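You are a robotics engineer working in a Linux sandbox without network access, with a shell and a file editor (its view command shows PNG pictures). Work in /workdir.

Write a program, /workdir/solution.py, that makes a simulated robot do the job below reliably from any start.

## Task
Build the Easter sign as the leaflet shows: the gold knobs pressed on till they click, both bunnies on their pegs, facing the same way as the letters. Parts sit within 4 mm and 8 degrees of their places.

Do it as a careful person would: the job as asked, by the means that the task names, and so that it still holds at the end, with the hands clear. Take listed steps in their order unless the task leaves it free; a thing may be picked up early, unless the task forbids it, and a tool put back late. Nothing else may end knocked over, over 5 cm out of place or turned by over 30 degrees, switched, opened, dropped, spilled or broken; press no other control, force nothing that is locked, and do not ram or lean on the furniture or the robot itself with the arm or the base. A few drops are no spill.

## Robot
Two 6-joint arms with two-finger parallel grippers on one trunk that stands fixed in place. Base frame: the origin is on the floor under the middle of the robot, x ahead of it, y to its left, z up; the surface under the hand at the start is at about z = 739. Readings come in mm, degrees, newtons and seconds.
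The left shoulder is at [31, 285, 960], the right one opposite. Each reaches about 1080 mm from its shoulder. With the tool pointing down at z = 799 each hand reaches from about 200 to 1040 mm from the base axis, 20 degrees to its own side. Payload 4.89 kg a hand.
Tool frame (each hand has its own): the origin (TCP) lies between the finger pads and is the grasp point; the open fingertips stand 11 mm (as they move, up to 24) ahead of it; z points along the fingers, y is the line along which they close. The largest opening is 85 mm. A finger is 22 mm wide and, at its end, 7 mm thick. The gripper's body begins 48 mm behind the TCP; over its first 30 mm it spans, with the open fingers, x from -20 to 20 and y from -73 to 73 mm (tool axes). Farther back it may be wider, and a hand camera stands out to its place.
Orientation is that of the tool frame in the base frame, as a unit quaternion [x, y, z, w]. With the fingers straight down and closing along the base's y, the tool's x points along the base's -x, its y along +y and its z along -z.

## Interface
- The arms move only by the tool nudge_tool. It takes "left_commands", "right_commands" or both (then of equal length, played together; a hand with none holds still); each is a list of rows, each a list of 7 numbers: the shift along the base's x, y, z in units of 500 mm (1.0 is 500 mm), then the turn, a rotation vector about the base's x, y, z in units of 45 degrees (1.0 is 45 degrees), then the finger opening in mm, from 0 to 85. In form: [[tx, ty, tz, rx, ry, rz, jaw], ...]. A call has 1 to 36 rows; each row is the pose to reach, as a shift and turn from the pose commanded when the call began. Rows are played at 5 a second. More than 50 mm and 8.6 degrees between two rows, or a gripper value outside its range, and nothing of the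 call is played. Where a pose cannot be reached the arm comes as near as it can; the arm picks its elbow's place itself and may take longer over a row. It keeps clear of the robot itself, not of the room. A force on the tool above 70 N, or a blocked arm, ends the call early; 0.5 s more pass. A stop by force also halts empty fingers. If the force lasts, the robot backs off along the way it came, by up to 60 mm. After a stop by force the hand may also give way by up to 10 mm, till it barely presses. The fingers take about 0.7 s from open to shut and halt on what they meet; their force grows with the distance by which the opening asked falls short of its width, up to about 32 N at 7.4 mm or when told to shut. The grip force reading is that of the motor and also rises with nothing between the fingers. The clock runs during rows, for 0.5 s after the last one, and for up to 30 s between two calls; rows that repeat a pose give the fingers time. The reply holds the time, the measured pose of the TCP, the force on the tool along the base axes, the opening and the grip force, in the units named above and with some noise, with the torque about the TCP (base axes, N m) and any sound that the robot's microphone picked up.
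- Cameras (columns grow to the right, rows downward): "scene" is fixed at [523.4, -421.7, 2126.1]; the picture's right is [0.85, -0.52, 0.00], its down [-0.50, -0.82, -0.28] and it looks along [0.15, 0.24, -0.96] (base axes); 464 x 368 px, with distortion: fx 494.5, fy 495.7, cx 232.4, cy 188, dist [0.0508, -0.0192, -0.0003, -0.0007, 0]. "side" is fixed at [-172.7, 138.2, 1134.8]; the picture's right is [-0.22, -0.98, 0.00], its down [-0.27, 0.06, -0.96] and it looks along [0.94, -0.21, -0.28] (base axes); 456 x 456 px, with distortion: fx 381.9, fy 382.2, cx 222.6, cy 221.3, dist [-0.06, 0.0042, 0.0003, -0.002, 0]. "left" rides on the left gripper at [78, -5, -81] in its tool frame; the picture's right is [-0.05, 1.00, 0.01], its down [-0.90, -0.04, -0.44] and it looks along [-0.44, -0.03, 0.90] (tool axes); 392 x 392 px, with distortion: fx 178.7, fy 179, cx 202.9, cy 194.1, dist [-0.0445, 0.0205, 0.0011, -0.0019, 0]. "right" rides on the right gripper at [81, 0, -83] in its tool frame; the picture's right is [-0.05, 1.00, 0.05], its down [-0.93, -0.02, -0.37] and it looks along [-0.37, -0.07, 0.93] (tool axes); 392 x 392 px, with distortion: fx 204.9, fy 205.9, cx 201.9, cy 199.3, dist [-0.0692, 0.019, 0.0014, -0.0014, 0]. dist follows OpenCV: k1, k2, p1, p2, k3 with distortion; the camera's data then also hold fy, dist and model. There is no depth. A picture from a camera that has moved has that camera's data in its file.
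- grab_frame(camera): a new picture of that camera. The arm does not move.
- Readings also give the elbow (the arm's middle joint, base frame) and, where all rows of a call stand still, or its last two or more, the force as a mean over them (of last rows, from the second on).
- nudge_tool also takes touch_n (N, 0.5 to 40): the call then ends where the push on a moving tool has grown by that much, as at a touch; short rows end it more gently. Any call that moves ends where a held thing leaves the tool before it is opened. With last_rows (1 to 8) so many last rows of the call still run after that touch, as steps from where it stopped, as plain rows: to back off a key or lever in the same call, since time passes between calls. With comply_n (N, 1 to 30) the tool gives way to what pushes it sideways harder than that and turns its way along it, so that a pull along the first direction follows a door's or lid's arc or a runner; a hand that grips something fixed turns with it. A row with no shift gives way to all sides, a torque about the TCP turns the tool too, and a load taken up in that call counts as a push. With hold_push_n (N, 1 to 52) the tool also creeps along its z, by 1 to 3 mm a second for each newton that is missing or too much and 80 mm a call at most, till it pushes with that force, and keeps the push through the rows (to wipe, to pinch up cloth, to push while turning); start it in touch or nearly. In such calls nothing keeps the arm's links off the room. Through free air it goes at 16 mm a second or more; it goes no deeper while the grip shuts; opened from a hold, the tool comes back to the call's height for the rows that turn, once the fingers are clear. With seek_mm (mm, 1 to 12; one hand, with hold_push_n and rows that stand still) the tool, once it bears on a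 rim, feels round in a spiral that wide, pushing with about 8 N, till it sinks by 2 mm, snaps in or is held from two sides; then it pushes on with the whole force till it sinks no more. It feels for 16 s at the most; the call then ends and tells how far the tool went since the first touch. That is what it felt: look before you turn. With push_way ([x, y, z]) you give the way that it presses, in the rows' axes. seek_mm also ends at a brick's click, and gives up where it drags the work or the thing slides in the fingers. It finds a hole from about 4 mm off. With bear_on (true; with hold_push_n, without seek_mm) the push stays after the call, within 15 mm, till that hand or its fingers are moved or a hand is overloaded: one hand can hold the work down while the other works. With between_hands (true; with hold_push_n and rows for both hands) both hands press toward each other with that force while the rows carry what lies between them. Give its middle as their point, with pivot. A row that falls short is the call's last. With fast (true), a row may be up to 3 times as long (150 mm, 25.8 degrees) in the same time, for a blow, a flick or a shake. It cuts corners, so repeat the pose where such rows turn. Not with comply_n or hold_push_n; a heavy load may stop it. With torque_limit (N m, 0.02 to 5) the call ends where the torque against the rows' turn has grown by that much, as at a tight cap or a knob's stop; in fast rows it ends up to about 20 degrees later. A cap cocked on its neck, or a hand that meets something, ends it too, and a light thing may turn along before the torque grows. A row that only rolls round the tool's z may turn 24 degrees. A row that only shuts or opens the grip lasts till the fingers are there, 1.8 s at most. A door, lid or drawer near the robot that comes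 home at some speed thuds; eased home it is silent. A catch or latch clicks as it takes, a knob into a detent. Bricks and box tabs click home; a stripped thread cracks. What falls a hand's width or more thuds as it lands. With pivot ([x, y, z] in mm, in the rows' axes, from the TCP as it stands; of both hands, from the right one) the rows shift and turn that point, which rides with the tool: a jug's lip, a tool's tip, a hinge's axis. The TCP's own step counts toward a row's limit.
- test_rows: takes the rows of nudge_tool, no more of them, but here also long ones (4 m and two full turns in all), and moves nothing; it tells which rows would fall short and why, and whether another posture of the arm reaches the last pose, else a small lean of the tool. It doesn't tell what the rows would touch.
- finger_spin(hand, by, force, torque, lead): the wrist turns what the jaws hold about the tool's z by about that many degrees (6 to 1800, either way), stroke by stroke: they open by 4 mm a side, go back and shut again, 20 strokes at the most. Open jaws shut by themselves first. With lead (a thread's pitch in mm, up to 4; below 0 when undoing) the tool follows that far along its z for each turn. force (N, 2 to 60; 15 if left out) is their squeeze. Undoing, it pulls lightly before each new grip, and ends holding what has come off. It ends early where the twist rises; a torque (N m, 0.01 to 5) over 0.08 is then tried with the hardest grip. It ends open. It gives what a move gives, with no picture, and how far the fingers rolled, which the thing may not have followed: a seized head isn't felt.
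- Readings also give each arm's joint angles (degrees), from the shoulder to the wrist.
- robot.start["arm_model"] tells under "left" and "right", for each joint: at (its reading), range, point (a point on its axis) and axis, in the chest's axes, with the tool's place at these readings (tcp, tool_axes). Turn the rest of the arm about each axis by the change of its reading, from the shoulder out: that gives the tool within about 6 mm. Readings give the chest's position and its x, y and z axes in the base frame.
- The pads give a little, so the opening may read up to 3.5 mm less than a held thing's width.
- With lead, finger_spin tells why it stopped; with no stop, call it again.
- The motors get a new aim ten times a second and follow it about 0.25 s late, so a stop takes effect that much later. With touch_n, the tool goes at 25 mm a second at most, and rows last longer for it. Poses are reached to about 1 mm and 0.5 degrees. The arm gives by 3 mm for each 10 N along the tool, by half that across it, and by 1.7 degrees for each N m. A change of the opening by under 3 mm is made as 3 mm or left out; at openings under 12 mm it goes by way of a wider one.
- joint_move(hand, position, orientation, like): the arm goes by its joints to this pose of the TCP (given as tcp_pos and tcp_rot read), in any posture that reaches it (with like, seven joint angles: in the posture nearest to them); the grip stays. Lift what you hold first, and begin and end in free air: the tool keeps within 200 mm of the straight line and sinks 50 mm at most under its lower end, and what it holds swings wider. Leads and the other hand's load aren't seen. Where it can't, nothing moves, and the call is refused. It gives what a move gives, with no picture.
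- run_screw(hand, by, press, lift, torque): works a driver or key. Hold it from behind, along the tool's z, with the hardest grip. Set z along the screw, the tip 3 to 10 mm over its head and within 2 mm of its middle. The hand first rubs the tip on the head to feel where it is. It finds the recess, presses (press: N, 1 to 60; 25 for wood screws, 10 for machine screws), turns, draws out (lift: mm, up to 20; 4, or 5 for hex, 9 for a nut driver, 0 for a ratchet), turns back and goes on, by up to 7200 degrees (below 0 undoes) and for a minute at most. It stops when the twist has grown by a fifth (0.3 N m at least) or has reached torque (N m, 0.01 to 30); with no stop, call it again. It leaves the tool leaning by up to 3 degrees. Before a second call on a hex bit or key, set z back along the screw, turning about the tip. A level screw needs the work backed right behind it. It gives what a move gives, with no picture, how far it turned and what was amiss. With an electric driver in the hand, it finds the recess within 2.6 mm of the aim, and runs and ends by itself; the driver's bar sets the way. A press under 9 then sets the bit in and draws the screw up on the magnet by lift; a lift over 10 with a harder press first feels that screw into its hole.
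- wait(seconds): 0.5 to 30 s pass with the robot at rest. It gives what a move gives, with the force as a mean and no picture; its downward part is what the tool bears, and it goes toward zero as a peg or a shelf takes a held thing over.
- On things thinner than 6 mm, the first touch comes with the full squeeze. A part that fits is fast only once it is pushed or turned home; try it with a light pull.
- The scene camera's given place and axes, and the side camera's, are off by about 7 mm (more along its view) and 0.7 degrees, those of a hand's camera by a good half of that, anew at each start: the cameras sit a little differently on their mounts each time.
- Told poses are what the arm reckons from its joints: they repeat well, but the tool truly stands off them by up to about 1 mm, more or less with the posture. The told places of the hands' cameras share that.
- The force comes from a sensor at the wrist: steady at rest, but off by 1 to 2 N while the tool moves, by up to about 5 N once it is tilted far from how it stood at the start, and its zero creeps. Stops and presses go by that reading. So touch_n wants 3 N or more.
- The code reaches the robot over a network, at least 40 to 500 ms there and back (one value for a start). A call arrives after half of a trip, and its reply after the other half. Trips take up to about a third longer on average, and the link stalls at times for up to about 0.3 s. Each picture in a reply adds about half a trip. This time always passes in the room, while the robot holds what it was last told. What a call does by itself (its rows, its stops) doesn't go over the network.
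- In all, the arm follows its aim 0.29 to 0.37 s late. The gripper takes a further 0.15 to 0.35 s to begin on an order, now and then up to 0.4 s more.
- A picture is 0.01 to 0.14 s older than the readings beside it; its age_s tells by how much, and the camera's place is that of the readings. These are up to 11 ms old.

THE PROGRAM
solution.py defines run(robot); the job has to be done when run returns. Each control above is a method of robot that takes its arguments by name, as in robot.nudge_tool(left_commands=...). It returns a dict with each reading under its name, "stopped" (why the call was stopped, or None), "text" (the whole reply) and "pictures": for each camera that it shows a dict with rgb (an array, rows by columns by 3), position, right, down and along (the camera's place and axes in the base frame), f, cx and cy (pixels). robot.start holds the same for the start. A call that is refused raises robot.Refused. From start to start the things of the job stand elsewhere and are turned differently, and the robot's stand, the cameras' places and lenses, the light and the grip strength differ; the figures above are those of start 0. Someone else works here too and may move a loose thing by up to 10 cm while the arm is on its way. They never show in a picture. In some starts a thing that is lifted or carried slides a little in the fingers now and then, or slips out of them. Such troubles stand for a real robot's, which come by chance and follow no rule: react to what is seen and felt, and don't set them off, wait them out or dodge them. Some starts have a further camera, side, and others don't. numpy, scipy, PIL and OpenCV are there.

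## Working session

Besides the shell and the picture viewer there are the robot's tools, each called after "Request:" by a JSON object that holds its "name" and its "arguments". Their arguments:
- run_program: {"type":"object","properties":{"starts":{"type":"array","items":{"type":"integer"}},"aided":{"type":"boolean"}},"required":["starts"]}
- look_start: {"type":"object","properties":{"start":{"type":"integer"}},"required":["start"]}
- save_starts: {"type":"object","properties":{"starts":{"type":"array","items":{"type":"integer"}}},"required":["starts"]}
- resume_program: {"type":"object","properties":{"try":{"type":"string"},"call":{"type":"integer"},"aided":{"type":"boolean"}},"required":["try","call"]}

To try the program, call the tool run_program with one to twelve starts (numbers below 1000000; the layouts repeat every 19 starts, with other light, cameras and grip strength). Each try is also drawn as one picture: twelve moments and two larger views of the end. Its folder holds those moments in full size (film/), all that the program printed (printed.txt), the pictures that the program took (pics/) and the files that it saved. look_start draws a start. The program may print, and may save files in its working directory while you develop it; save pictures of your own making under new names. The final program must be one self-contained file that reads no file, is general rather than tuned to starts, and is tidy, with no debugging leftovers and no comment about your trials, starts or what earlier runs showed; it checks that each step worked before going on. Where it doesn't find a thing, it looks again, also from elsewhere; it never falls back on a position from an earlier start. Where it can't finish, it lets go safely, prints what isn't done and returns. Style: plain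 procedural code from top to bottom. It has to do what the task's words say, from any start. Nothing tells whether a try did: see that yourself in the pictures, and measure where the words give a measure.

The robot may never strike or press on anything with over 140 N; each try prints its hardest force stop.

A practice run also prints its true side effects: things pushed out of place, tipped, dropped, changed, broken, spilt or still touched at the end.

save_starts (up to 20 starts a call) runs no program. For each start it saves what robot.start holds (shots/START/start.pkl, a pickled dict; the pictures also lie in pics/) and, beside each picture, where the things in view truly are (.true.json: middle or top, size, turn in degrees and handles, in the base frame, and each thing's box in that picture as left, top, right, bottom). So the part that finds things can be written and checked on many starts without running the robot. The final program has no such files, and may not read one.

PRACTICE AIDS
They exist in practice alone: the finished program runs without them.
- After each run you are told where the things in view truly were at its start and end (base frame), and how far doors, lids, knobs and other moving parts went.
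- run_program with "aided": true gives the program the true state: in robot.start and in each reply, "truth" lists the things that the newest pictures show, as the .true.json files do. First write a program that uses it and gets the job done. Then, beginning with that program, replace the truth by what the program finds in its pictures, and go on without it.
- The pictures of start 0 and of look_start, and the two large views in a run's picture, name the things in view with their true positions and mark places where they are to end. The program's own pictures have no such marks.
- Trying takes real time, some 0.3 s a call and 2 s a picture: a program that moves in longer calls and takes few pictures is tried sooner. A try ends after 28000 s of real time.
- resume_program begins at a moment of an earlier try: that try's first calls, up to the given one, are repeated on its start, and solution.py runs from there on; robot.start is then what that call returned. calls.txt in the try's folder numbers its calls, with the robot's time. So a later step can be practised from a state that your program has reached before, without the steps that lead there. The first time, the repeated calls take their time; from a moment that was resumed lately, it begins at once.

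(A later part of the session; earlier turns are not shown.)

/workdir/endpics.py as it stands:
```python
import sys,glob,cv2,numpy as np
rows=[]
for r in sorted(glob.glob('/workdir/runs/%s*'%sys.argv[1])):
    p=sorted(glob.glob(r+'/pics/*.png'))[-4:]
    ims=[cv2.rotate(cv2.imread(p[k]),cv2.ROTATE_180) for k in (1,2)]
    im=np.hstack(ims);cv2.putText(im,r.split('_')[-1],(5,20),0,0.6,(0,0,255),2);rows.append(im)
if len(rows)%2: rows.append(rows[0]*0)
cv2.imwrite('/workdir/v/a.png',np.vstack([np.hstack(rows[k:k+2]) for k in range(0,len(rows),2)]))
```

View /workdir/v/a.png

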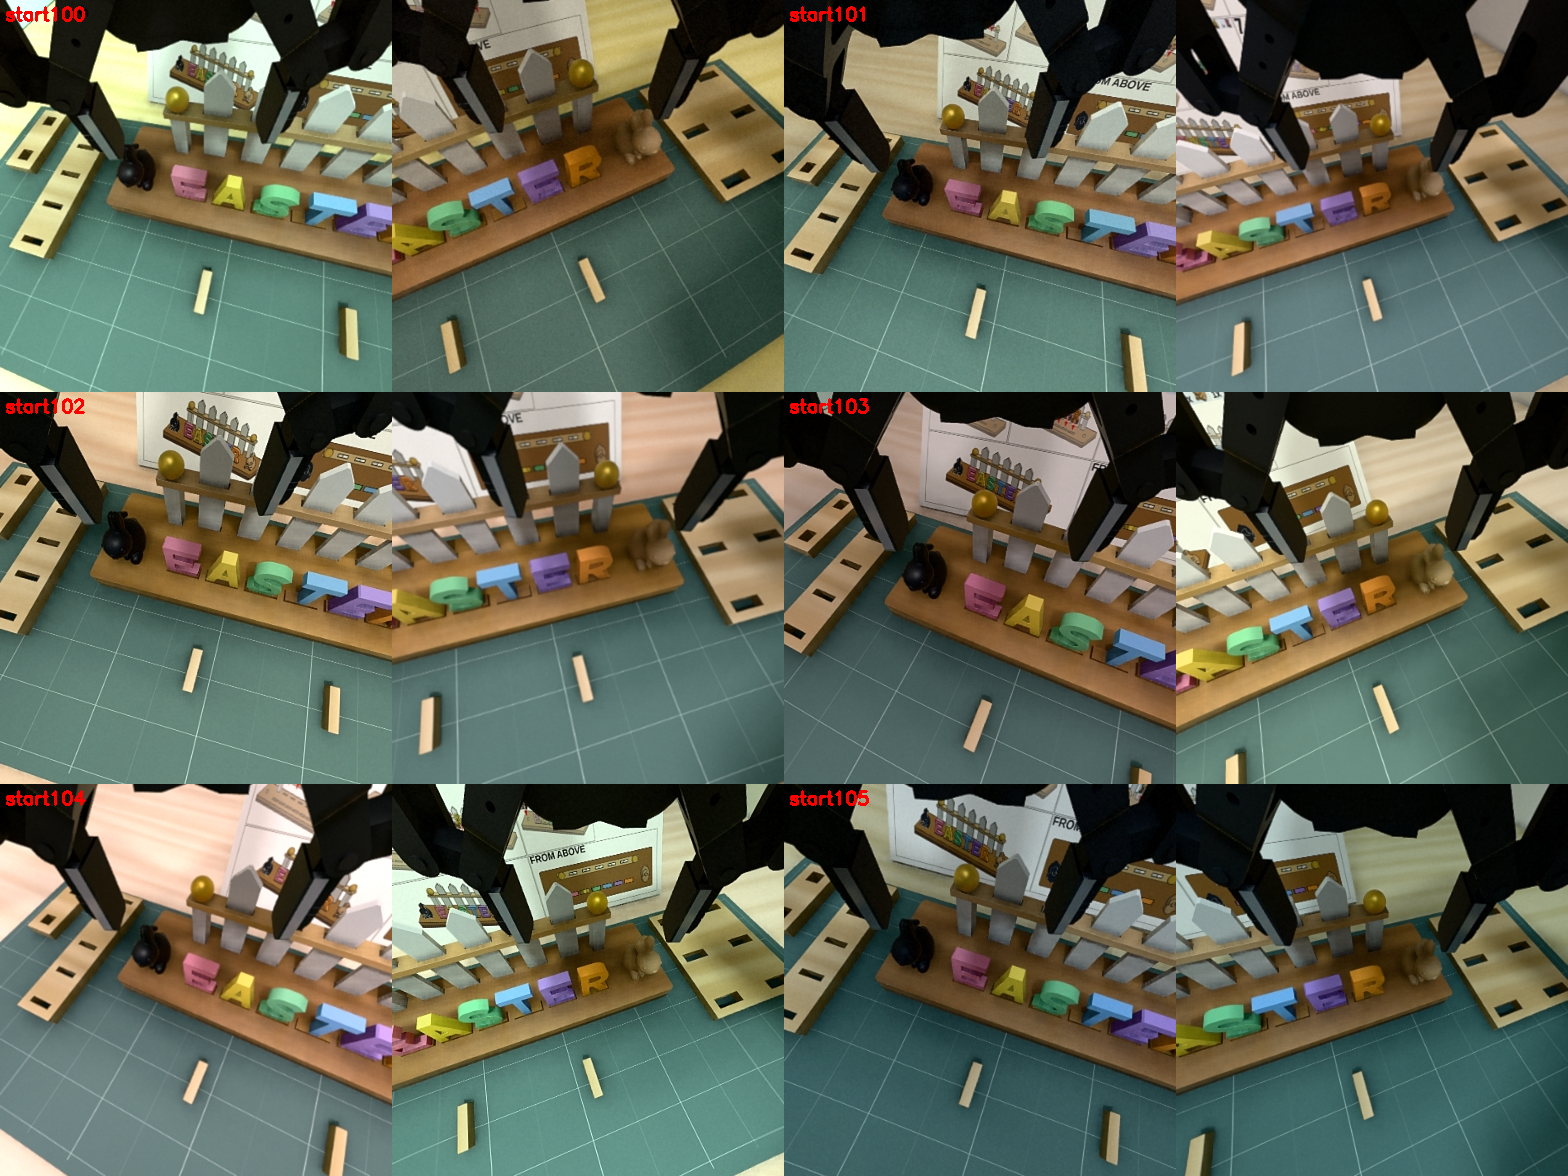

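Request:
{"name": "run_program", "arguments": {"starts": [106,107,108,109,110,111,112]}}

```text
start 106: the program ran to its end; ended at 1154 s after 504 calls; force stops 0; side effects: none; picture: runs/030_start106/film.png
truly, at the start (base frame, mm): fence post middle [813.0, 324.0, 791.0], turned 96.0 degrees; fence post middle [751.0, 317.0, 791.0], turned 92.0 degrees; fence rail middle [671.0, -20.0, 761.0], turned -103.0 degrees; fence picket middle [831.0, 243.0, 806.0], turned -85.0 degrees; fence picket middle [786.0, 238.0, 806.0], turned -84.0 degrees; fence picket middle [742.0, 234.0, 806.0], turned -84.0 degrees; fence picket middle [699.0, 229.0, 806.0], turned -84.0 degrees; fence picket middle [656.0, 225.0, 806.0], turned -84.0 degrees; pink letter middle [955.0, -326.0, 771.0], turned 179.0 degrees; yellow letter middle [743.0, -365.0, 779.0], turned -83.0 degrees; green letter middle [704.0, -347.0, 779.0], turned 92.0 degrees; blue letter middle [913.0, -391.0, 779.0], turned -137.0 degrees; purple letter middle [686.0, -404.0, 779.0], turned -61.0 degrees; orange letter middle [695.0, -271.0, 779.0], turned -99.0 degrees; black bunny middle [553.0, 206.0, 777.0], turned 154.0 degrees; beige bunny middle [632.0, -283.0, 777.0], turned 2.0 degrees
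truly, at the end (base frame, mm): fence post middle [822.0, 108.0, 803.0], turned 96.0 degrees; fence post middle [848.0, -146.0, 803.0], turned 6.0 degrees; fence rail middle [835.0, -20.0, 831.0], turned -84.0 degrees; fence picket middle [830.0, 25.0, 818.0], turned -84.0 degrees; fence picket middle [826.0, 69.0, 818.0], turned -84.0 degrees; fence picket middle [834.0, -20.0, 818.0], turned -84.0 degrees; fence picket middle [839.0, -64.0, 818.0], turned -84.0 degrees; fence picket middle [844.0, -108.0, 818.0], turned -84.0 degrees; pink letter middle [765.0, 75.0, 790.0], turned -84.0 degrees; yellow letter middle [769.0, 35.0, 790.0], turned 96.0 degrees; green letter middle [773.0, -6.0, 790.0], turned -84.0 degrees; blue letter middle [777.0, -46.0, 790.0], turned -84.0 degrees; purple letter middle [781.0, -86.0, 790.0], turned -84.0 degrees; orange letter middle [785.0, -127.0, 790.0], turned -84.0 degrees; black bunny middle [767.0, 139.0, 803.0], turned 6.0 degrees; beige bunny middle [801.0, -189.0, 803.0], turned 5.0 degrees
The sign is built.

start 107: the program ran to its end; ended at 1167 s after 498 calls; force stops 0; side effects: none; picture: runs/030_start107/film.png
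truly, at the start (base frame, mm): fence post middle [716.0, 423.0, 791.0], turned 6.0 degrees; fence post middle [656.0, 411.0, 791.0], turned 96.0 degrees; fence rail middle [626.0, 69.0, 765.0], turned -79.0 degrees; fence picket middle [738.0, 347.0, 805.0], turned -79.0 degrees; fence picket middle [697.0, 339.0, 805.0], turned -79.0 degrees; fence picket middle [656.0, 331.0, 805.0], turned -79.0 degrees; fence picket middle [615.0, 323.0, 805.0], turned -79.0 degrees; fence picket middle [574.0, 314.0, 805.0], turned -79.0 degrees; pink letter middle [666.0, -261.0, 779.0], turned -141.0 degrees; yellow letter middle [766.0, -153.0, 779.0], turned 102.0 degrees; green letter middle [931.0, -211.0, 772.0], turned 138.0 degrees; blue letter middle [895.0, -138.0, 772.0], turned -56.0 degrees; purple letter middle [648.0, -224.0, 779.0], turned -176.0 degrees; orange letter middle [698.0, -167.0, 779.0], turned -79.0 degrees; black bunny middle [579.0, 478.0, 771.0], turned -132.0 degrees; beige bunny middle [745.0, -333.0, 771.0], turned 81.0 degrees
truly, at the end (base frame, mm): fence post middle [744.0, 218.0, 802.0], turned 12.0 degrees; fence post middle [793.0, -22.0, 802.0], turned 102.0 degrees; fence rail middle [768.0, 98.0, 829.0], turned -79.0 degrees; fence picket middle [759.0, 140.0, 817.0], turned -79.0 degrees; fence picket middle [751.0, 182.0, 817.0], turned -78.0 degrees; fence picket middle [769.0, 98.0, 817.0], turned -79.0 degrees; fence picket middle [777.0, 57.0, 817.0], turned -79.0 degrees; fence picket middle [785.0, 14.0, 817.0], turned -78.0 degrees; pink letter middle [692.0, 182.0, 790.0], turned -78.0 degrees; yellow letter middle [700.0, 143.0, 790.0], turned -79.0 degrees; green letter middle [708.0, 105.0, 790.0], turned -78.0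 degrees; blue letter middle [716.0, 67.0, 790.0], turned 101.0 degrees; purple letter middle [723.0, 29.0, 790.0], turned -79.0 degrees; orange letter middle [731.0, -9.0, 790.0], turned -78.0 degrees; black bunny middle [688.0, 242.0, 802.0], turned 12.0 degrees; beige bunny middle [752.0, -67.0, 802.0], turned 12.0 degrees
The sign is built.

start 108: the program ran to its end; ended at 1080 s after 477 calls; force stops 0; side effects: none; picture: runs/030_start108/film.png
truly, at the start (base frame, mm): fence post middle [682.0, 280.0, 788.0], turned 167.0 degrees; fence post middle [618.0, 289.0, 788.0], turned 77.0 degrees; fence rail middle [469.0, -73.0, 760.0], turned 87.0 degrees; fence picket middle [678.0, 196.0, 803.0], turned -97.0 degrees; fence picket middle [634.0, 202.0, 803.0], turned -97.0 degrees; fence picket middle [590.0, 207.0, 803.0], turned -97.0 degrees; fence picket middle [545.0, 213.0, 803.0], turned -97.0 degrees; fence picket middle [501.0, 219.0, 803.0], turned -97.0 degrees; pink letter middle [403.0, -394.0, 775.0], turned -108.0 degrees; yellow letter middle [411.0, -314.0, 775.0], turned 76.0 degrees; green letter middle [678.0, -337.0, 767.0], turned 98.0 degrees; blue letter middle [669.0, -412.0, 767.0], turned 38.0 degrees; purple letter middle [533.0, -320.0, 775.0], turned 83.0 degrees; orange letter middle [419.0, -351.0, 775.0], turned -1.0 degrees; black bunny middle [399.0, 88.0, 774.0], turned 7.0 degrees; beige bunny middle [407.0, 183.0, 774.0], turned 31.0 degrees
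truly, at the end (base frame, mm): fence post middle [640.0, 63.0, 800.0], turned 173.0 degrees; fence post middle [606.0, -196.0, 800.0], turned 82.0 degrees; fence rail middle [623.0, -66.0, 829.0], turned 83.0 degrees; fence picket middle [629.0, -21.0, 815.0], turned -98.0 degrees; fence picket middle [635.0, 24.0, 815.0], turned -97.0 degrees; fence picket middle [622.0, -66.0, 815.0], turned -97.0 degrees; fence picket middle [616.0, -111.0, 815.0], turned -98.0 degrees; fence picket middle [610.0, -156.0, 815.0], turned -97.0 degrees; pink letter middle [574.0, 44.0, 787.0], turned -98.0 degrees; yellow letter middle [570.0, 3.0, 787.0], turned 83.0 degrees; green letter middle [564.0, -38.0, 787.0], turned -98.0 degrees; blue letter middle [559.0, -79.0, 787.0], turned 83.0 degrees; purple letter middle [554.0, -121.0, 787.0], turned -98.0 degrees; orange letter middle [548.0, -162.0, 787.0], turned -97.0 degrees; black bunny middle [591.0, 107.0, 800.0], turned -7.0 degrees; beige bunny middle [549.0, -227.0, 800.0], turned -6.0 degrees
The sign is built.

start 109: the program ran to its end; ended at 1113 s after 488 calls; force stops 0; side effects: none; picture: runs/030_start109/film.png
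truly, at the start (base frame, mm): fence post middle [796.0, 350.0, 782.0], turned 91.0 degrees; fence post middle [731.0, 349.0, 782.0], turned 91.0 degrees; fence rail middle [642.0, 18.0, 755.0], turned 81.0 degrees; fence picket middle [805.0, 265.0, 798.0], turned -89.0 degrees; fence picket middle [765.0, 265.0, 798.0], turned -89.0 degrees; fence picket middle [715.0, 264.0, 798.0], turned -89.0 degrees; fence picket middle [670.0, 263.0, 798.0], turned -89.0 degrees; fence picket middle [625.0, 262.0, 798.0], turned -89.0 degrees; pink letter middle [664.0, -351.0, 769.0], turned 91.0 degrees; yellow letter middle [602.0, -293.0, 769.0], turned -25.0 degrees; green letter middle [848.0, -339.0, 769.0], turned -174.0 degrees; blue letter middle [882.0, -293.0, 761.0], turned -179.0 degrees; purple letter middle [633.0, -324.0, 769.0], turned 85.0 degrees; orange letter middle [737.0, -270.0, 769.0], turned 91.0 degrees; black bunny middle [822.0, -395.0, 768.0], turned 172.0 degrees; beige bunny middle [557.0, 215.0, 768.0], turned -60.0 degrees
truly, at the end (base frame, mm): fence post middle [787.0, 127.0, 794.0], turned 91.0 degrees; fence post middle [791.0, -136.0, 794.0], turned 91.0 degrees; fence rail middle [789.0, -5.0, 824.0], turned 91.0 degrees; fence picket middle [787.0, 41.0, 810.0], turned -89.0 degrees; fence picket middle [787.0, 87.0, 810.0], turned -89.0 degrees; fence picket middle [788.0, -4.0, 810.0], turned -89.0 degrees; fence picket middle [789.0, -50.0, 810.0], turned -89.0 degrees; fence picket middle [790.0, -96.0, 810.0], turned -89.0 degrees; pink letter middle [725.0, 99.0, 781.0], turned -89.0 degrees; yellow letter middle [725.0, 57.0, 781.0], turned 91.0 degrees; green letter middle [726.0, 15.0, 781.0], turned -89.0 degrees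; blue letter middle [727.0, -27.0, 781.0], turned -89.0 degrees; purple letter middle [728.0, -69.0, 781.0], turned -89.0 degrees; orange letter middle [728.0, -111.0, 781.0], turned -89.0 degrees; black bunny middle [733.0, 164.0, 794.0], turned 2.0 degrees; beige bunny middle [739.0, -175.0, 794.0], turned 1.0 degrees
The sign is built.

start 110: the program ran to its end; ended at 1453 s after 619 calls; force stops 0; side effects: none; picture: runs/030_start110/film.png
truly, at the start (base frame, mm): fence post middle [825.0, 311.0, 794.0], turned 100.0 degrees; fence post middle [765.0, 305.0, 794.0], turned 1.0 degrees; fence rail middle [711.0, -60.0, 768.0], turned 97.0 degrees; fence picket middle [840.0, 233.0, 808.0], turned -84.0 degrees; fence picket middle [799.0, 229.0, 808.0], turned -84.0 degrees; fence picket middle [757.0, 224.0, 808.0], turned -84.0 degrees; fence picket middle [715.0, 220.0, 808.0], turned -84.0 degrees; fence picket middle [673.0, 215.0, 808.0], turned -84.0 degrees; pink letter middle [1007.0, -265.0, 751.0], turned -92.0 degrees; yellow letter middle [981.0, -361.0, 774.0], turned 166.0 degrees; green letter middle [891.0, -263.0, 782.0], turned 96.0 degrees; blue letter middle [856.0, -396.0, 782.0], turned 16.0 degrees; purple letter middle [969.0, -293.0, 751.0], turned -104.0 degrees; orange letter middle [713.0, -388.0, 782.0], turned 47.0 degrees; black bunny middle [626.0, 81.0, 780.0], turned 34.0 degrees; beige bunny middle [621.0, -89.0, 780.0], turned 93.0 degrees
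truly, at the end (base frame, mm): fence post middle [834.0, 103.0, 805.0], turned 96.0 degrees; fence post middle [860.0, -142.0, 805.0], turned -84.0 degrees; fence rail middle [847.0, -20.0, 832.0], turned 96.0 degrees; fence picket middle [843.0, 23.0, 819.0], turned -84.0 degrees; fence picket middle [838.0, 66.0, 819.0], turned -84.0 degrees; fence picket middle [847.0, -20.0, 819.0], turned -84.0 degrees; fence picket middle [852.0, -62.0, 819.0], turned 96.0 degrees; fence picket middle [856.0, -105.0, 819.0], turned 96.0 degrees; pink letter middle [780.0, 72.0, 793.0], turned -84.0 degrees; yellow letter middle [783.0, 33.0, 793.0], turned -84.0 degrees; green letter middle [787.0, -6.0, 793.0], turned -84.0 degrees; blue letter middle [792.0, -45.0, 793.0], turned 96.0 degrees; purple letter middle [796.0, -84.0, 793.0], turned -84.0 degrees; orange letter middle [799.0, -122.0, 793.0], turned -84.0 degrees; black bunny middle [781.0, 133.0, 805.0], turned 6.0 degrees; beige bunny middle [815.0, -182.0, 805.0], turned 7.0 degrees
The sign is built.

start 111: the program ran to its end; ended at 1177 s after 508 calls; force stops 0; side effects: none; picture: runs/030_start111/film.png
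truly, at the start (base frame, mm): fence post middle [642.0, 462.0, 792.0], turned -88.0 degrees; fence post middle [578.0, 454.0, 792.0], turned 1.0 degrees; fence rail middle [500.0, 91.0, 761.0], turned 78.0 degrees; fence picket middle [658.0, 379.0, 807.0], turned -83.0 degrees; fence picket middle [614.0, 374.0, 807.0], turned -83.0 degrees; fence picket middle [570.0, 369.0, 807.0], turned -83.0 degrees; fence picket middle [526.0, 364.0, 807.0], turned -83.0 degrees; fence picket middle [482.0, 359.0, 807.0], turned -83.0 degrees; pink letter middle [520.0, -188.0, 779.0], turned -150.0 degrees; yellow letter middle [653.0, -232.0, 779.0], turned 97.0 degrees; green letter middle [789.0, -198.0, 771.0], turned 27.0 degrees; blue letter middle [538.0, -238.0, 779.0], turned -66.0 degrees; purple letter middle [644.0, -154.0, 779.0], turned 96.0 degrees; orange letter middle [570.0, -162.0, 779.0], turned -83.0 degrees; black bunny middle [444.0, 465.0, 778.0], turned -164.0 degrees; beige bunny middle [415.0, 16.0, 778.0], turned -88.0 degrees
truly, at the end (base frame, mm): fence post middle [654.0, 242.0, 804.0], turned -82.0 degrees; fence post middle [684.0, -17.0, 804.0], turned 7.0 degrees; fence rail middle [669.0, 112.0, 833.0], turned 97.0 degrees; fence picket middle [658.0, 203.0, 819.0], turned -84.0 degrees; fence picket middle [663.0, 158.0, 819.0], turned -83.0 degrees; fence picket middle [669.0, 112.0, 819.0], turned -83.0 degrees; fence picket middle [674.0, 67.0, 819.0], turned -83.0 degrees; fence picket middle [678.0, 23.0, 819.0], turned -83.0 degrees; pink letter middle [596.0, 208.0, 791.0], turned -83.0 degrees; yellow letter middle [601.0, 167.0, 791.0], turned 97.0 degrees; green letter middle [605.0, 126.0, 791.0], turned -83.0 degrees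; blue letter middle [610.0, 84.0, 791.0], turned 96.0 degrees; purple letter middle [615.0, 44.0, 791.0], turned -84.0 degrees; orange letter middle [620.0, 2.0, 791.0], turned -83.0 degrees; black bunny middle [598.0, 273.0, 804.0], turned 7.0 degrees; beige bunny middle [637.0, -61.0, 804.0], turned 7.0 degrees
The sign is built.

start 112: the program ran to its end; ended at 1138 s after 484 calls; force stops 0; side effects: none; picture: runs/030_start112/film.png
truly, at the start (base frame, mm): fence post middle [803.0, 269.0, 784.0], turned 87.0 degrees; fence post middle [743.0, 272.0, 784.0], turned 172.0 degrees; fence rail middle [631.0, -37.0, 759.0], turned -105.0 degrees; fence picket middle [805.0, 190.0, 798.0], turned -93.0 degrees; fence picket middle [764.0, 192.0, 798.0], turned -93.0 degrees; fence picket middle [722.0, 194.0, 798.0], turned -93.0 degrees; fence picket middle [681.0, 197.0, 798.0], turned -93.0 degrees; fence picket middle [639.0, 199.0, 798.0], turned -93.0 degrees; pink letter middle [841.0, -414.0, 765.0], turned 41.0 degrees; yellow letter middle [634.0, -370.0, 772.0], turned -95.0 degrees; green letter middle [600.0, -310.0, 772.0], turned -129.0 degrees; blue letter middle [834.0, -353.0, 765.0], turned -49.0 degrees; purple letter middle [597.0, -401.0, 772.0], turned 2.0 degrees; orange letter middle [638.0, -296.0, 772.0], turned -93.0 degrees; black bunny middle [687.0, 251.0, 771.0], turned -42.0 degrees; beige bunny middle [491.0, -132.0, 764.0], turned 172.0 degrees
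truly, at the end (base frame, mm): fence post middle [779.0, 64.0, 795.0], turned 87.0 degrees; fence post middle [766.0, -180.0, 795.0], turned 177.0 degrees; fence rail middle [772.0, -58.0, 822.0], turned -93.0 degrees; fence picket middle [774.0, -15.0, 809.0], turned -93.0 degrees; fence picket middle [776.0, 27.0, 809.0], turned -93.0 degrees; fence picket middle [773.0, -58.0, 809.0], turned -93.0 degrees; fence picket middle [770.0, -101.0, 809.0], turned -93.0 degrees; fence picket middle [767.0, -143.0, 809.0], turned -93.0 degrees; pink letter middle [720.0, 42.0, 783.0], turned -93.0 degrees; yellow letter middle [718.0, 3.0, 783.0], turned -92.0 degrees; green letter middle [716.0, -36.0, 783.0], turned -93.0 degrees; blue letter middle [714.0, -75.0, 783.0], turned 87.0 degrees; purple letter middle [712.0, -113.0, 783.0], turned -93.0 degrees; orange letter middle [710.0, -152.0, 783.0], turned -93.0 degrees; black bunny middle [732.0, 101.0, 795.0], turned -5.0 degrees; beige bunny middle [714.0, -212.0, 795.0], turned -3.0 degrees
The sign is built.
```

```bash
cd /workdir && rm -f v/a.png; python3 endpics.py 030_; cat runs/030_*/printed.txt; awk '{print $4,$5,$6,$7,$8}' runs/03[0]_*/calls.txt runs/029_*/calls.txt | sort | uniq -c | sort -rn | head
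```

```text
The sign is built.
The sign is built.
The sign is built.
The sign is built.
The sign is built.
The sign is built.
The sign is built.
   4538 nudge_tool    
   2246 grab_frame    
```

View /workdir/v/a.png

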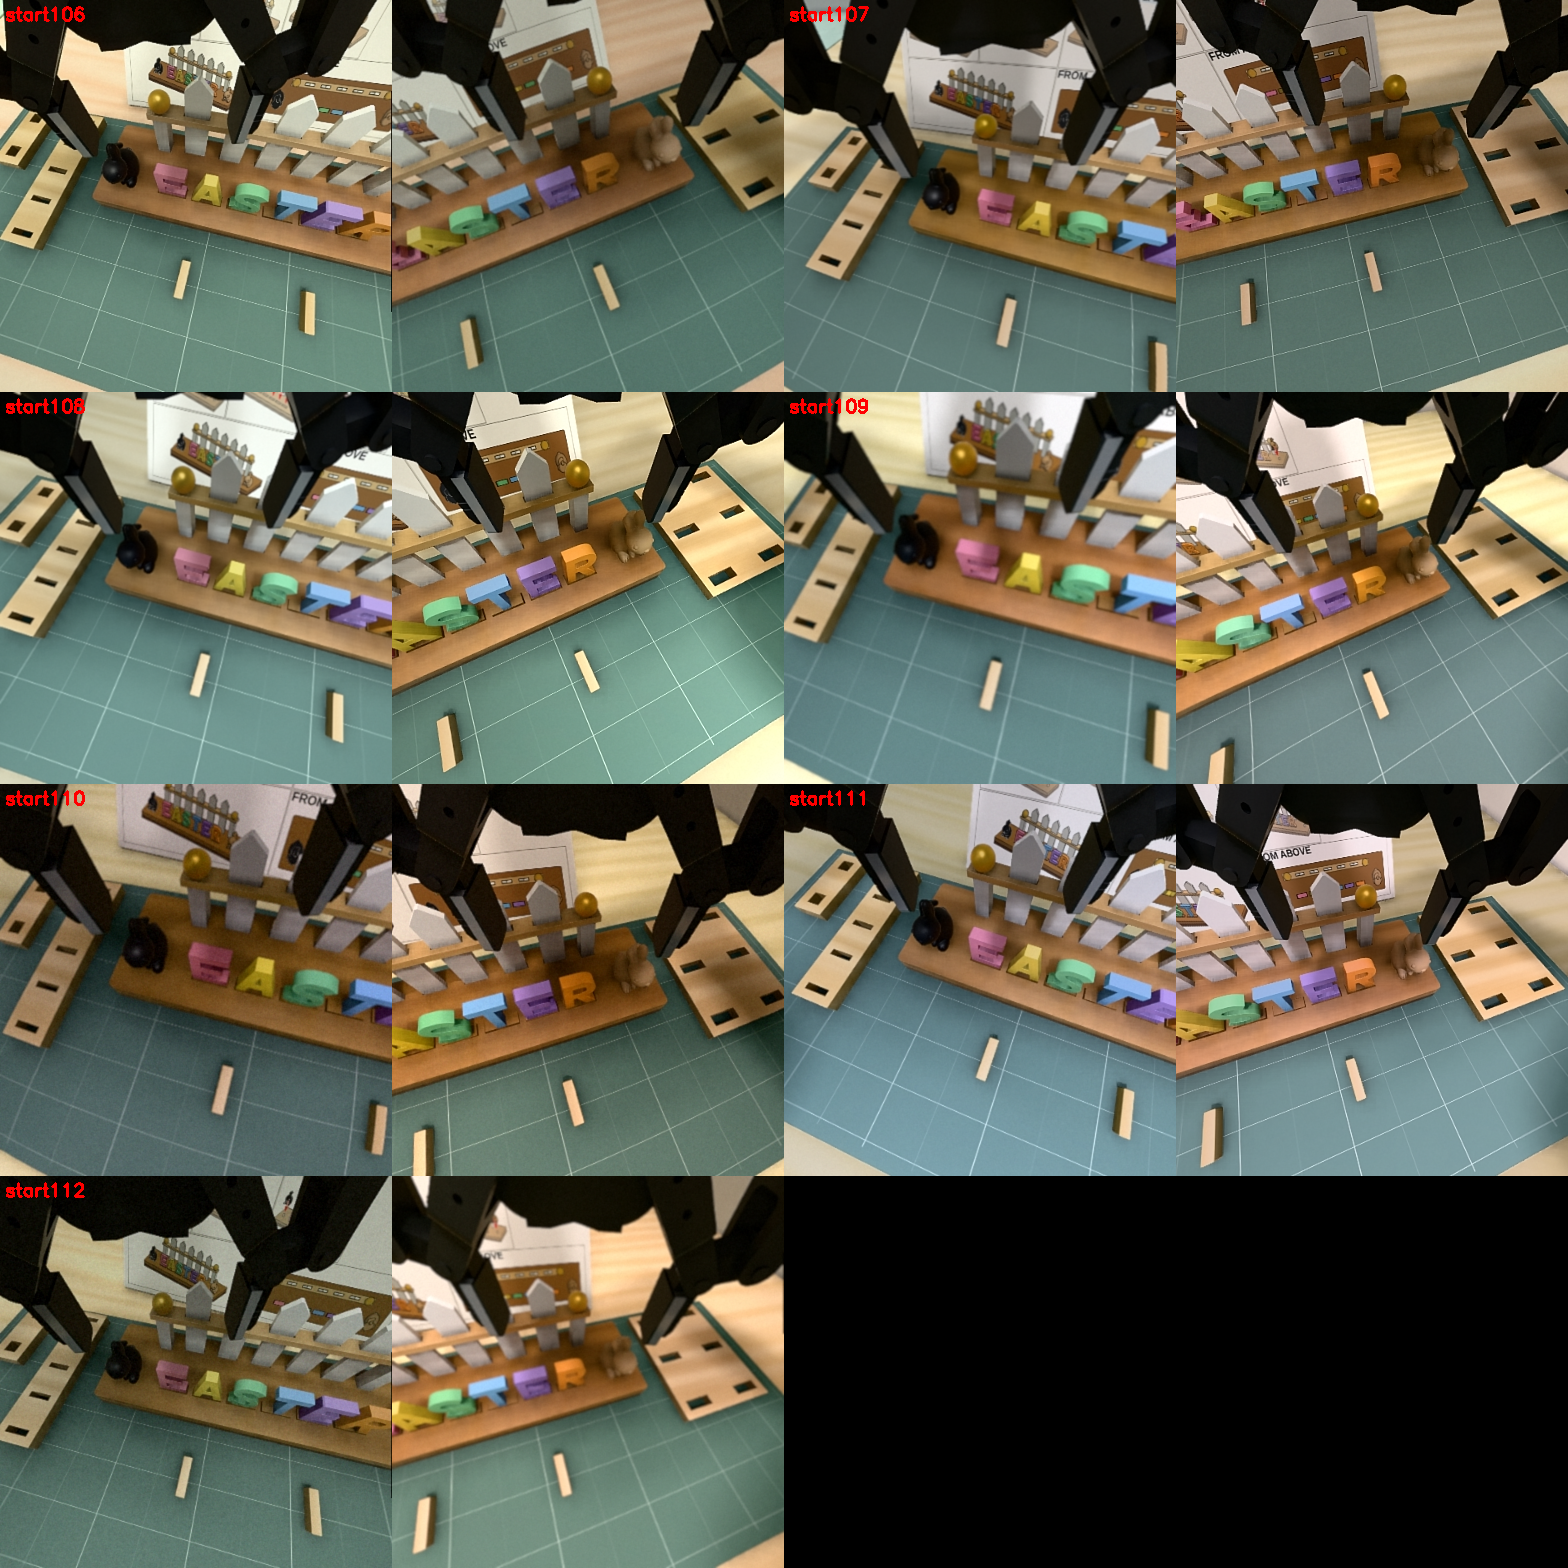

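Request:
{"name": "run_program", "arguments": {"starts": [113,114,115,116,117,118]}}

```text
start 113: the program ran to its end; ended at 1442 s after 557 calls; force stops 0; side effects: none; picture: runs/031_start113/film.png
truly, at the start (base frame, mm): fence post middle [722.0, 433.0, 783.0], turned 104.0 degrees; fence post middle [659.0, 417.0, 783.0], turned 104.0 degrees; fence rail middle [641.0, 65.0, 756.0], turned 107.0 degrees; fence picket middle [749.0, 352.0, 799.0], turned -76.0 degrees; fence picket middle [705.0, 341.0, 799.0], turned -76.0 degrees; fence picket middle [662.0, 331.0, 799.0], turned -76.0 degrees; fence picket middle [618.0, 320.0, 799.0], turned -76.0 degrees; fence picket middle [575.0, 309.0, 799.0], turned -76.0 degrees; pink letter middle [709.0, -260.0, 771.0], turned 84.0 degrees; yellow letter middle [747.0, -280.0, 771.0], turned 104.0 degrees; green letter middle [920.0, -224.0, 771.0], turned -90.0 degrees; blue letter middle [946.0, -118.0, 738.0], turned -60.0 degrees; purple letter middle [665.0, -213.0, 771.0], turned -62.0 degrees; orange letter middle [943.0, -185.0, 763.0], turned -165.0 degrees; black bunny middle [508.0, 192.0, 769.0], turned 15.0 degrees; beige bunny middle [618.0, -51.0, 769.0], turned 118.0 degrees
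truly, at the end (base frame, mm): fence post middle [761.0, 213.0, 795.0], turned 104.0 degrees; fence post middle [824.0, -42.0, 795.0], turned 104.0 degrees; fence rail middle [792.0, 86.0, 825.0], turned 104.0 degrees; fence picket middle [781.0, 130.0, 811.0], turned -76.0 degrees; fence picket middle [770.0, 175.0, 811.0], turned -76.0 degrees; fence picket middle [814.0, -4.0, 811.0], turned 104.0 degrees; fence picket middle [792.0, 86.0, 811.0], turned -76.0 degrees; fence picket middle [803.0, 41.0, 811.0], turned -76.0 degrees; pink letter middle [707.0, 172.0, 783.0], turned -76.0 degrees; yellow letter middle [717.0, 131.0, 783.0], turned -77.0 degrees; green letter middle [728.0, 91.0, 783.0], turned -76.0 degrees; blue letter middle [738.0, 51.0, 783.0], turned -76.0 degrees; purple letter middle [747.0, 10.0, 783.0], turned -76.0 degrees; orange letter middle [757.0, -31.0, 783.0], turned -76.0 degrees; black bunny middle [700.0, 236.0, 795.0], turned 14.0 degrees; beige bunny middle [781.0, -92.0, 795.0], turned 14.0 degrees
Trouble: the left hand was held up: stopped in row 13 (left hand): the held thing left the tool; the commanded pose is now the measured one
The sign is built.

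start 114: the program ran to its end; ended at 1541 s after 556 calls; force stops 0; side effects: none; picture: runs/031_start114/film.png
truly, at the start (base frame, mm): fence post middle [626.0, 306.0, 787.0], turned -61.0 degrees; fence post middle [576.0, 272.0, 787.0], turned 124.0 degrees; fence rail middle [682.0, -74.0, 761.0], turned 128.0 degrees; fence picket middle [676.0, 244.0, 801.0], turned -56.0 degrees; fence picket middle [641.0, 220.0, 801.0], turned -56.0 degrees; fence picket middle [607.0, 197.0, 801.0], turned -56.0 degrees; fence picket middle [572.0, 173.0, 801.0], turned -56.0 degrees; fence picket middle [537.0, 150.0, 801.0], turned -56.0 degrees; pink letter middle [1066.0, -254.0, 767.0], turned -64.0 degrees; yellow letter middle [800.0, -268.0, 775.0], turned 131.0 degrees; green letter middle [1037.0, -156.0, 767.0], turned -36.0 degrees; blue letter middle [1061.0, -200.0, 767.0], turned 117.0 degrees; purple letter middle [872.0, -356.0, 775.0], turned 66.0 degrees; orange letter middle [839.0, -250.0, 775.0], turned 125.0 degrees; black bunny middle [484.0, 219.0, 774.0], turned 147.0 degrees; beige bunny middle [695.0, -222.0, 774.0], turned 163.0 degrees
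truly, at the end (base frame, mm): fence post middle [733.0, 126.0, 798.0], turned -146.0 degrees; fence post middle [871.0, -79.0, 798.0], turned 35.0 degrees; fence rail middle [802.0, 24.0, 825.0], turned 124.0 degrees; fence picket middle [777.0, 60.0, 812.0], turned -56.0 degrees; fence picket middle [753.0, 95.0, 812.0], turned -56.0 degrees; fence picket middle [801.0, 24.0, 812.0], turned -56.0 degrees; fence picket middle [825.0, -12.0, 812.0], turned -56.0 degrees; fence picket middle [849.0, -47.0, 812.0], turned -56.0 degrees; pink letter middle [698.0, 73.0, 786.0], turned -56.0 degrees; yellow letter middle [721.0, 40.0, 786.0], turned -56.0 degrees; green letter middle [743.0, 8.0, 786.0], turned -56.0 degrees; blue letter middle [765.0, -25.0, 786.0], turned 124.0 degrees; purple letter middle [787.0, -57.0, 786.0], turned -56.0 degrees; orange letter middle [809.0, -89.0, 786.0], turned -56.0 degrees; black bunny middle [672.0, 128.0, 798.0], turned 34.0 degrees; beige bunny middle [850.0, -136.0, 798.0], turned 34.0 degrees
The sign is built.

start 115: the program ran to its end; ended at 1316 s after 526 calls; force stops 0; side effects: none; picture: runs/031_start115/film.png
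truly, at the start (base frame, mm): fence post middle [716.0, 417.0, 798.0], turned 102.0 degrees; fence post middle [654.0, 404.0, 798.0], turned -169.0 degrees; fence rail middle [624.0, 56.0, 771.0], turned 106.0 degrees; fence picket middle [740.0, 337.0, 813.0], turned -78.0 degrees; fence picket middle [697.0, 328.0, 813.0], turned -78.0 degrees; fence picket middle [654.0, 319.0, 813.0], turned -78.0 degrees; fence picket middle [611.0, 310.0, 813.0], turned -78.0 degrees; fence picket middle [568.0, 302.0, 813.0], turned -78.0 degrees; pink letter middle [648.0, -314.0, 786.0], turned -61.0 degrees; yellow letter middle [873.0, -201.0, 786.0], turned 100.0 degrees; green letter middle [902.0, -148.0, 778.0], turned 152.0 degrees; blue letter middle [788.0, -264.0, 786.0], turned -80.0 degrees; purple letter middle [653.0, -225.0, 786.0], turned 21.0 degrees; orange letter middle [944.0, -222.0, 754.0], turned -78.0 degrees; black bunny middle [578.0, 418.0, 785.0], turned 119.0 degrees; beige bunny middle [581.0, -91.0, 785.0], turned 6.0 degrees
truly, at the end (base frame, mm): fence post middle [747.0, 201.0, 810.0], turned 102.0 degrees; fence post middle [799.0, -50.0, 810.0], turned -169.0 degrees; fence rail middle [773.0, 75.0, 839.0], turned 102.0 degrees; fence picket middle [763.0, 120.0, 825.0], turned -78.0 degrees; fence picket middle [755.0, 163.0, 825.0], turned -78.0 degrees; fence picket middle [773.0, 75.0, 825.0], turned -78.0 degrees; fence picket middle [782.0, 31.0, 825.0], turned -78.0 degrees; fence picket middle [791.0, -13.0, 825.0], turned -78.0 degrees; pink letter middle [693.0, 163.0, 798.0], turned -78.0 degrees; yellow letter middle [701.0, 123.0, 798.0], turned -78.0 degrees; green letter middle [709.0, 84.0, 798.0], turned -78.0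 degrees; blue letter middle [718.0, 44.0, 798.0], turned 102.0 degrees; purple letter middle [726.0, 3.0, 798.0], turned -78.0 degrees; orange letter middle [735.0, -36.0, 798.0], turned -78.0 degrees; black bunny middle [688.0, 227.0, 810.0], turned 10.0 degrees; beige bunny middle [757.0, -97.0, 810.0], turned 11.0 degrees
The sign is built.

start 116: the program ran to its end; ended at 1311 s after 530 calls; force stops 0; side effects: none; picture: runs/031_start116/film.png
truly, at the start (base frame, mm): fence post middle [800.0, 460.0, 794.0], turned 91.0 degrees; fence post middle [739.0, 455.0, 794.0], turned 96.0 degrees; fence rail middle [668.0, 126.0, 768.0], turned 102.0 degrees; fence picket middle [815.0, 381.0, 809.0], turned -84.0 degrees; fence picket middle [772.0, 377.0, 809.0], turned -84.0 degrees; fence picket middle [730.0, 373.0, 809.0], turned -84.0 degrees; fence picket middle [688.0, 369.0, 809.0], turned -84.0 degrees; fence picket middle [645.0, 365.0, 809.0], turned -84.0 degrees; pink letter middle [939.0, -204.0, 775.0], turned 134.0 degrees; yellow letter middle [692.0, -173.0, 782.0], turned 139.0 degrees; green letter middle [931.0, -153.0, 775.0], turned -58.0 degrees; blue letter middle [676.0, -235.0, 782.0], turned 98.0 degrees; purple letter middle [861.0, -124.0, 782.0], turned -84.0 degrees; orange letter middle [776.0, -247.0, 782.0], turned -8.0 degrees; black bunny middle [569.0, 380.0, 781.0], turned -47.0 degrees; beige bunny middle [697.0, -298.0, 776.0], turned 4.0 degrees
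truly, at the end (base frame, mm): fence post middle [808.0, 249.0, 806.0], turned 95.0 degrees; fence post middle [832.0, 0.0, 806.0], turned 96.0 degrees; fence rail middle [820.0, 124.0, 834.0], turned 95.0 degrees; fence picket middle [816.0, 168.0, 820.0], turned 96.0 degrees; fence picket middle [811.0, 211.0, 820.0], turned 96.0 degrees; fence picket middle [820.0, 124.0, 820.0], turned 96.0 degrees; fence picket middle [823.0, 81.0, 820.0], turned 96.0 degrees; fence picket middle [828.0, 38.0, 820.0], turned -85.0 degrees; pink letter middle [751.0, 217.0, 794.0], turned -84.0 degrees; yellow letter middle [756.0, 178.0, 794.0], turned -85.0 degrees; green letter middle [759.0, 139.0, 794.0], turned -84.0 degrees; blue letter middle [763.0, 99.0, 794.0], turned -84.0 degrees; purple letter middle [767.0, 59.0, 794.0], turned -85.0 degrees; orange letter middle [770.0, 20.0, 794.0], turned -84.0 degrees; black bunny middle [753.0, 279.0, 806.0], turned 6.0 degrees; beige bunny middle [784.0, -41.0, 806.0], turned 6.0 degrees
The sign is built.

start 117: the program ran to its end; ended at 1122 s after 497 calls; force stops 0; side effects: none; picture: runs/031_start117/film.png
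truly, at the start (base frame, mm): fence post middle [754.0, 334.0, 786.0], turned 8.0 degrees; fence post middle [694.0, 331.0, 786.0], turned -178.0 degrees; fence rail middle [620.0, -23.0, 760.0], turned 101.0 degrees; fence picket middle [764.0, 255.0, 800.0], turned -88.0 degrees; fence picket middle [722.0, 253.0, 800.0], turned -88.0 degrees; fence picket middle [681.0, 251.0, 800.0], turned -88.0 degrees; fence picket middle [639.0, 249.0, 800.0], turned -88.0 degrees; fence picket middle [597.0, 248.0, 800.0], turned -88.0 degrees; pink letter middle [609.0, -328.0, 774.0], turned 154.0 degrees; yellow letter middle [831.0, -296.0, 766.0], turned -85.0 degrees; green letter middle [865.0, -343.0, 766.0], turned -17.0 degrees; blue letter middle [783.0, -244.0, 774.0], turned 92.0 degrees; purple letter middle [647.0, -324.0, 774.0], turned 92.0 degrees; orange letter middle [713.0, -247.0, 774.0], turned 92.0 degrees; black bunny middle [520.0, 149.0, 772.0], turned 124.0 degrees; beige bunny middle [516.0, -176.0, 772.0], turned 167.0 degrees
truly, at the end (base frame, mm): fence post middle [750.0, 125.0, 797.0], turned 2.0 degrees; fence post middle [760.0, -121.0, 797.0], turned -175.0 degrees; fence rail middle [755.0, 2.0, 824.0], turned 92.0 degrees; fence picket middle [753.0, 45.0, 811.0], turned -88.0 degrees; fence picket middle [752.0, 88.0, 811.0], turned -88.0 degrees; fence picket middle [756.0, 2.0, 811.0], turned -88.0 degrees; fence picket middle [757.0, -41.0, 811.0], turned -87.0 degrees; fence picket middle [759.0, -83.0, 811.0], turned -87.0 degrees; pink letter middle [693.0, 98.0, 785.0], turned -88.0 degrees; yellow letter middle [694.0, 58.0, 785.0], turned 92.0 degrees; green letter middle [696.0, 19.0, 785.0], turned -88.0 degrees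; blue letter middle [698.0, -20.0, 785.0], turned 92.0 degrees; purple letter middle [700.0, -58.0, 785.0], turned -87.0 degrees; orange letter middle [701.0, -98.0, 785.0], turned -88.0 degrees; black bunny middle [698.0, 158.0, 797.0], turned 3.0 degrees; beige bunny middle [713.0, -159.0, 797.0], turned 4.0 degrees
The sign is built.

start 118: the program ran to its end; ended at 1189 s after 529 calls; force stops 0; side effects: none; picture: runs/031_start118/film.png
truly, at the start (base frame, mm): fence post middle [640.0, 356.0, 799.0], turned 94.0 degrees; fence post middle [572.0, 381.0, 799.0], turned -167.0 degrees; fence rail middle [492.0, 14.0, 772.0], turned -84.0 degrees; fence picket middle [652.0, 274.0, 814.0], turned -86.0 degrees; fence picket middle [609.0, 271.0, 814.0], turned -86.0 degrees; fence picket middle [566.0, 269.0, 814.0], turned -86.0 degrees; fence picket middle [522.0, 266.0, 814.0], turned -86.0 degrees; fence picket middle [479.0, 263.0, 814.0], turned -86.0 degrees; pink letter middle [751.0, -230.0, 779.0], turned 130.0 degrees; yellow letter middle [569.0, -373.0, 787.0], turned -81.0 degrees; green letter middle [495.0, -246.0, 787.0], turned -43.0 degrees; blue letter middle [684.0, -242.0, 787.0], turned 94.0 degrees; purple letter middle [717.0, -367.0, 787.0], turned -119.0 degrees; orange letter middle [776.0, -260.0, 765.0], turned 39.0 degrees; black bunny middle [391.0, 239.0, 786.0], turned -179.0 degrees; beige bunny middle [390.0, 14.0, 786.0], turned -81.0 degrees
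truly, at the end (base frame, mm): fence post middle [640.0, 140.0, 811.0], turned 94.0 degrees; fence post middle [658.0, -114.0, 811.0], turned -176.0 degrees; fence rail middle [649.0, 13.0, 839.0], turned -86.0 degrees; fence picket middle [647.0, 57.0, 826.0], turned -86.0 degrees; fence picket middle [643.0, 102.0, 826.0], turned -86.0 degrees; fence picket middle [649.0, 12.0, 826.0], turned -86.0 degrees; fence picket middle [652.0, -32.0, 826.0], turned -86.0 degrees; fence picket middle [655.0, -76.0, 826.0], turned -86.0 degrees; pink letter middle [583.0, 110.0, 798.0], turned -86.0 degrees; yellow letter middle [585.0, 69.0, 798.0], turned 94.0 degrees; green letter middle [588.0, 28.0, 798.0], turned -86.0 degrees; blue letter middle [591.0, -12.0, 798.0], turned 94.0 degrees; purple letter middle [593.0, -53.0, 798.0], turned -86.0 degrees; orange letter middle [596.0, -92.0, 798.0], turned -87.0 degrees; black bunny middle [588.0, 173.0, 811.0], turned 4.0 degrees; beige bunny middle [608.0, -155.0, 811.0], turned 3.0 degrees
The sign is built.
```

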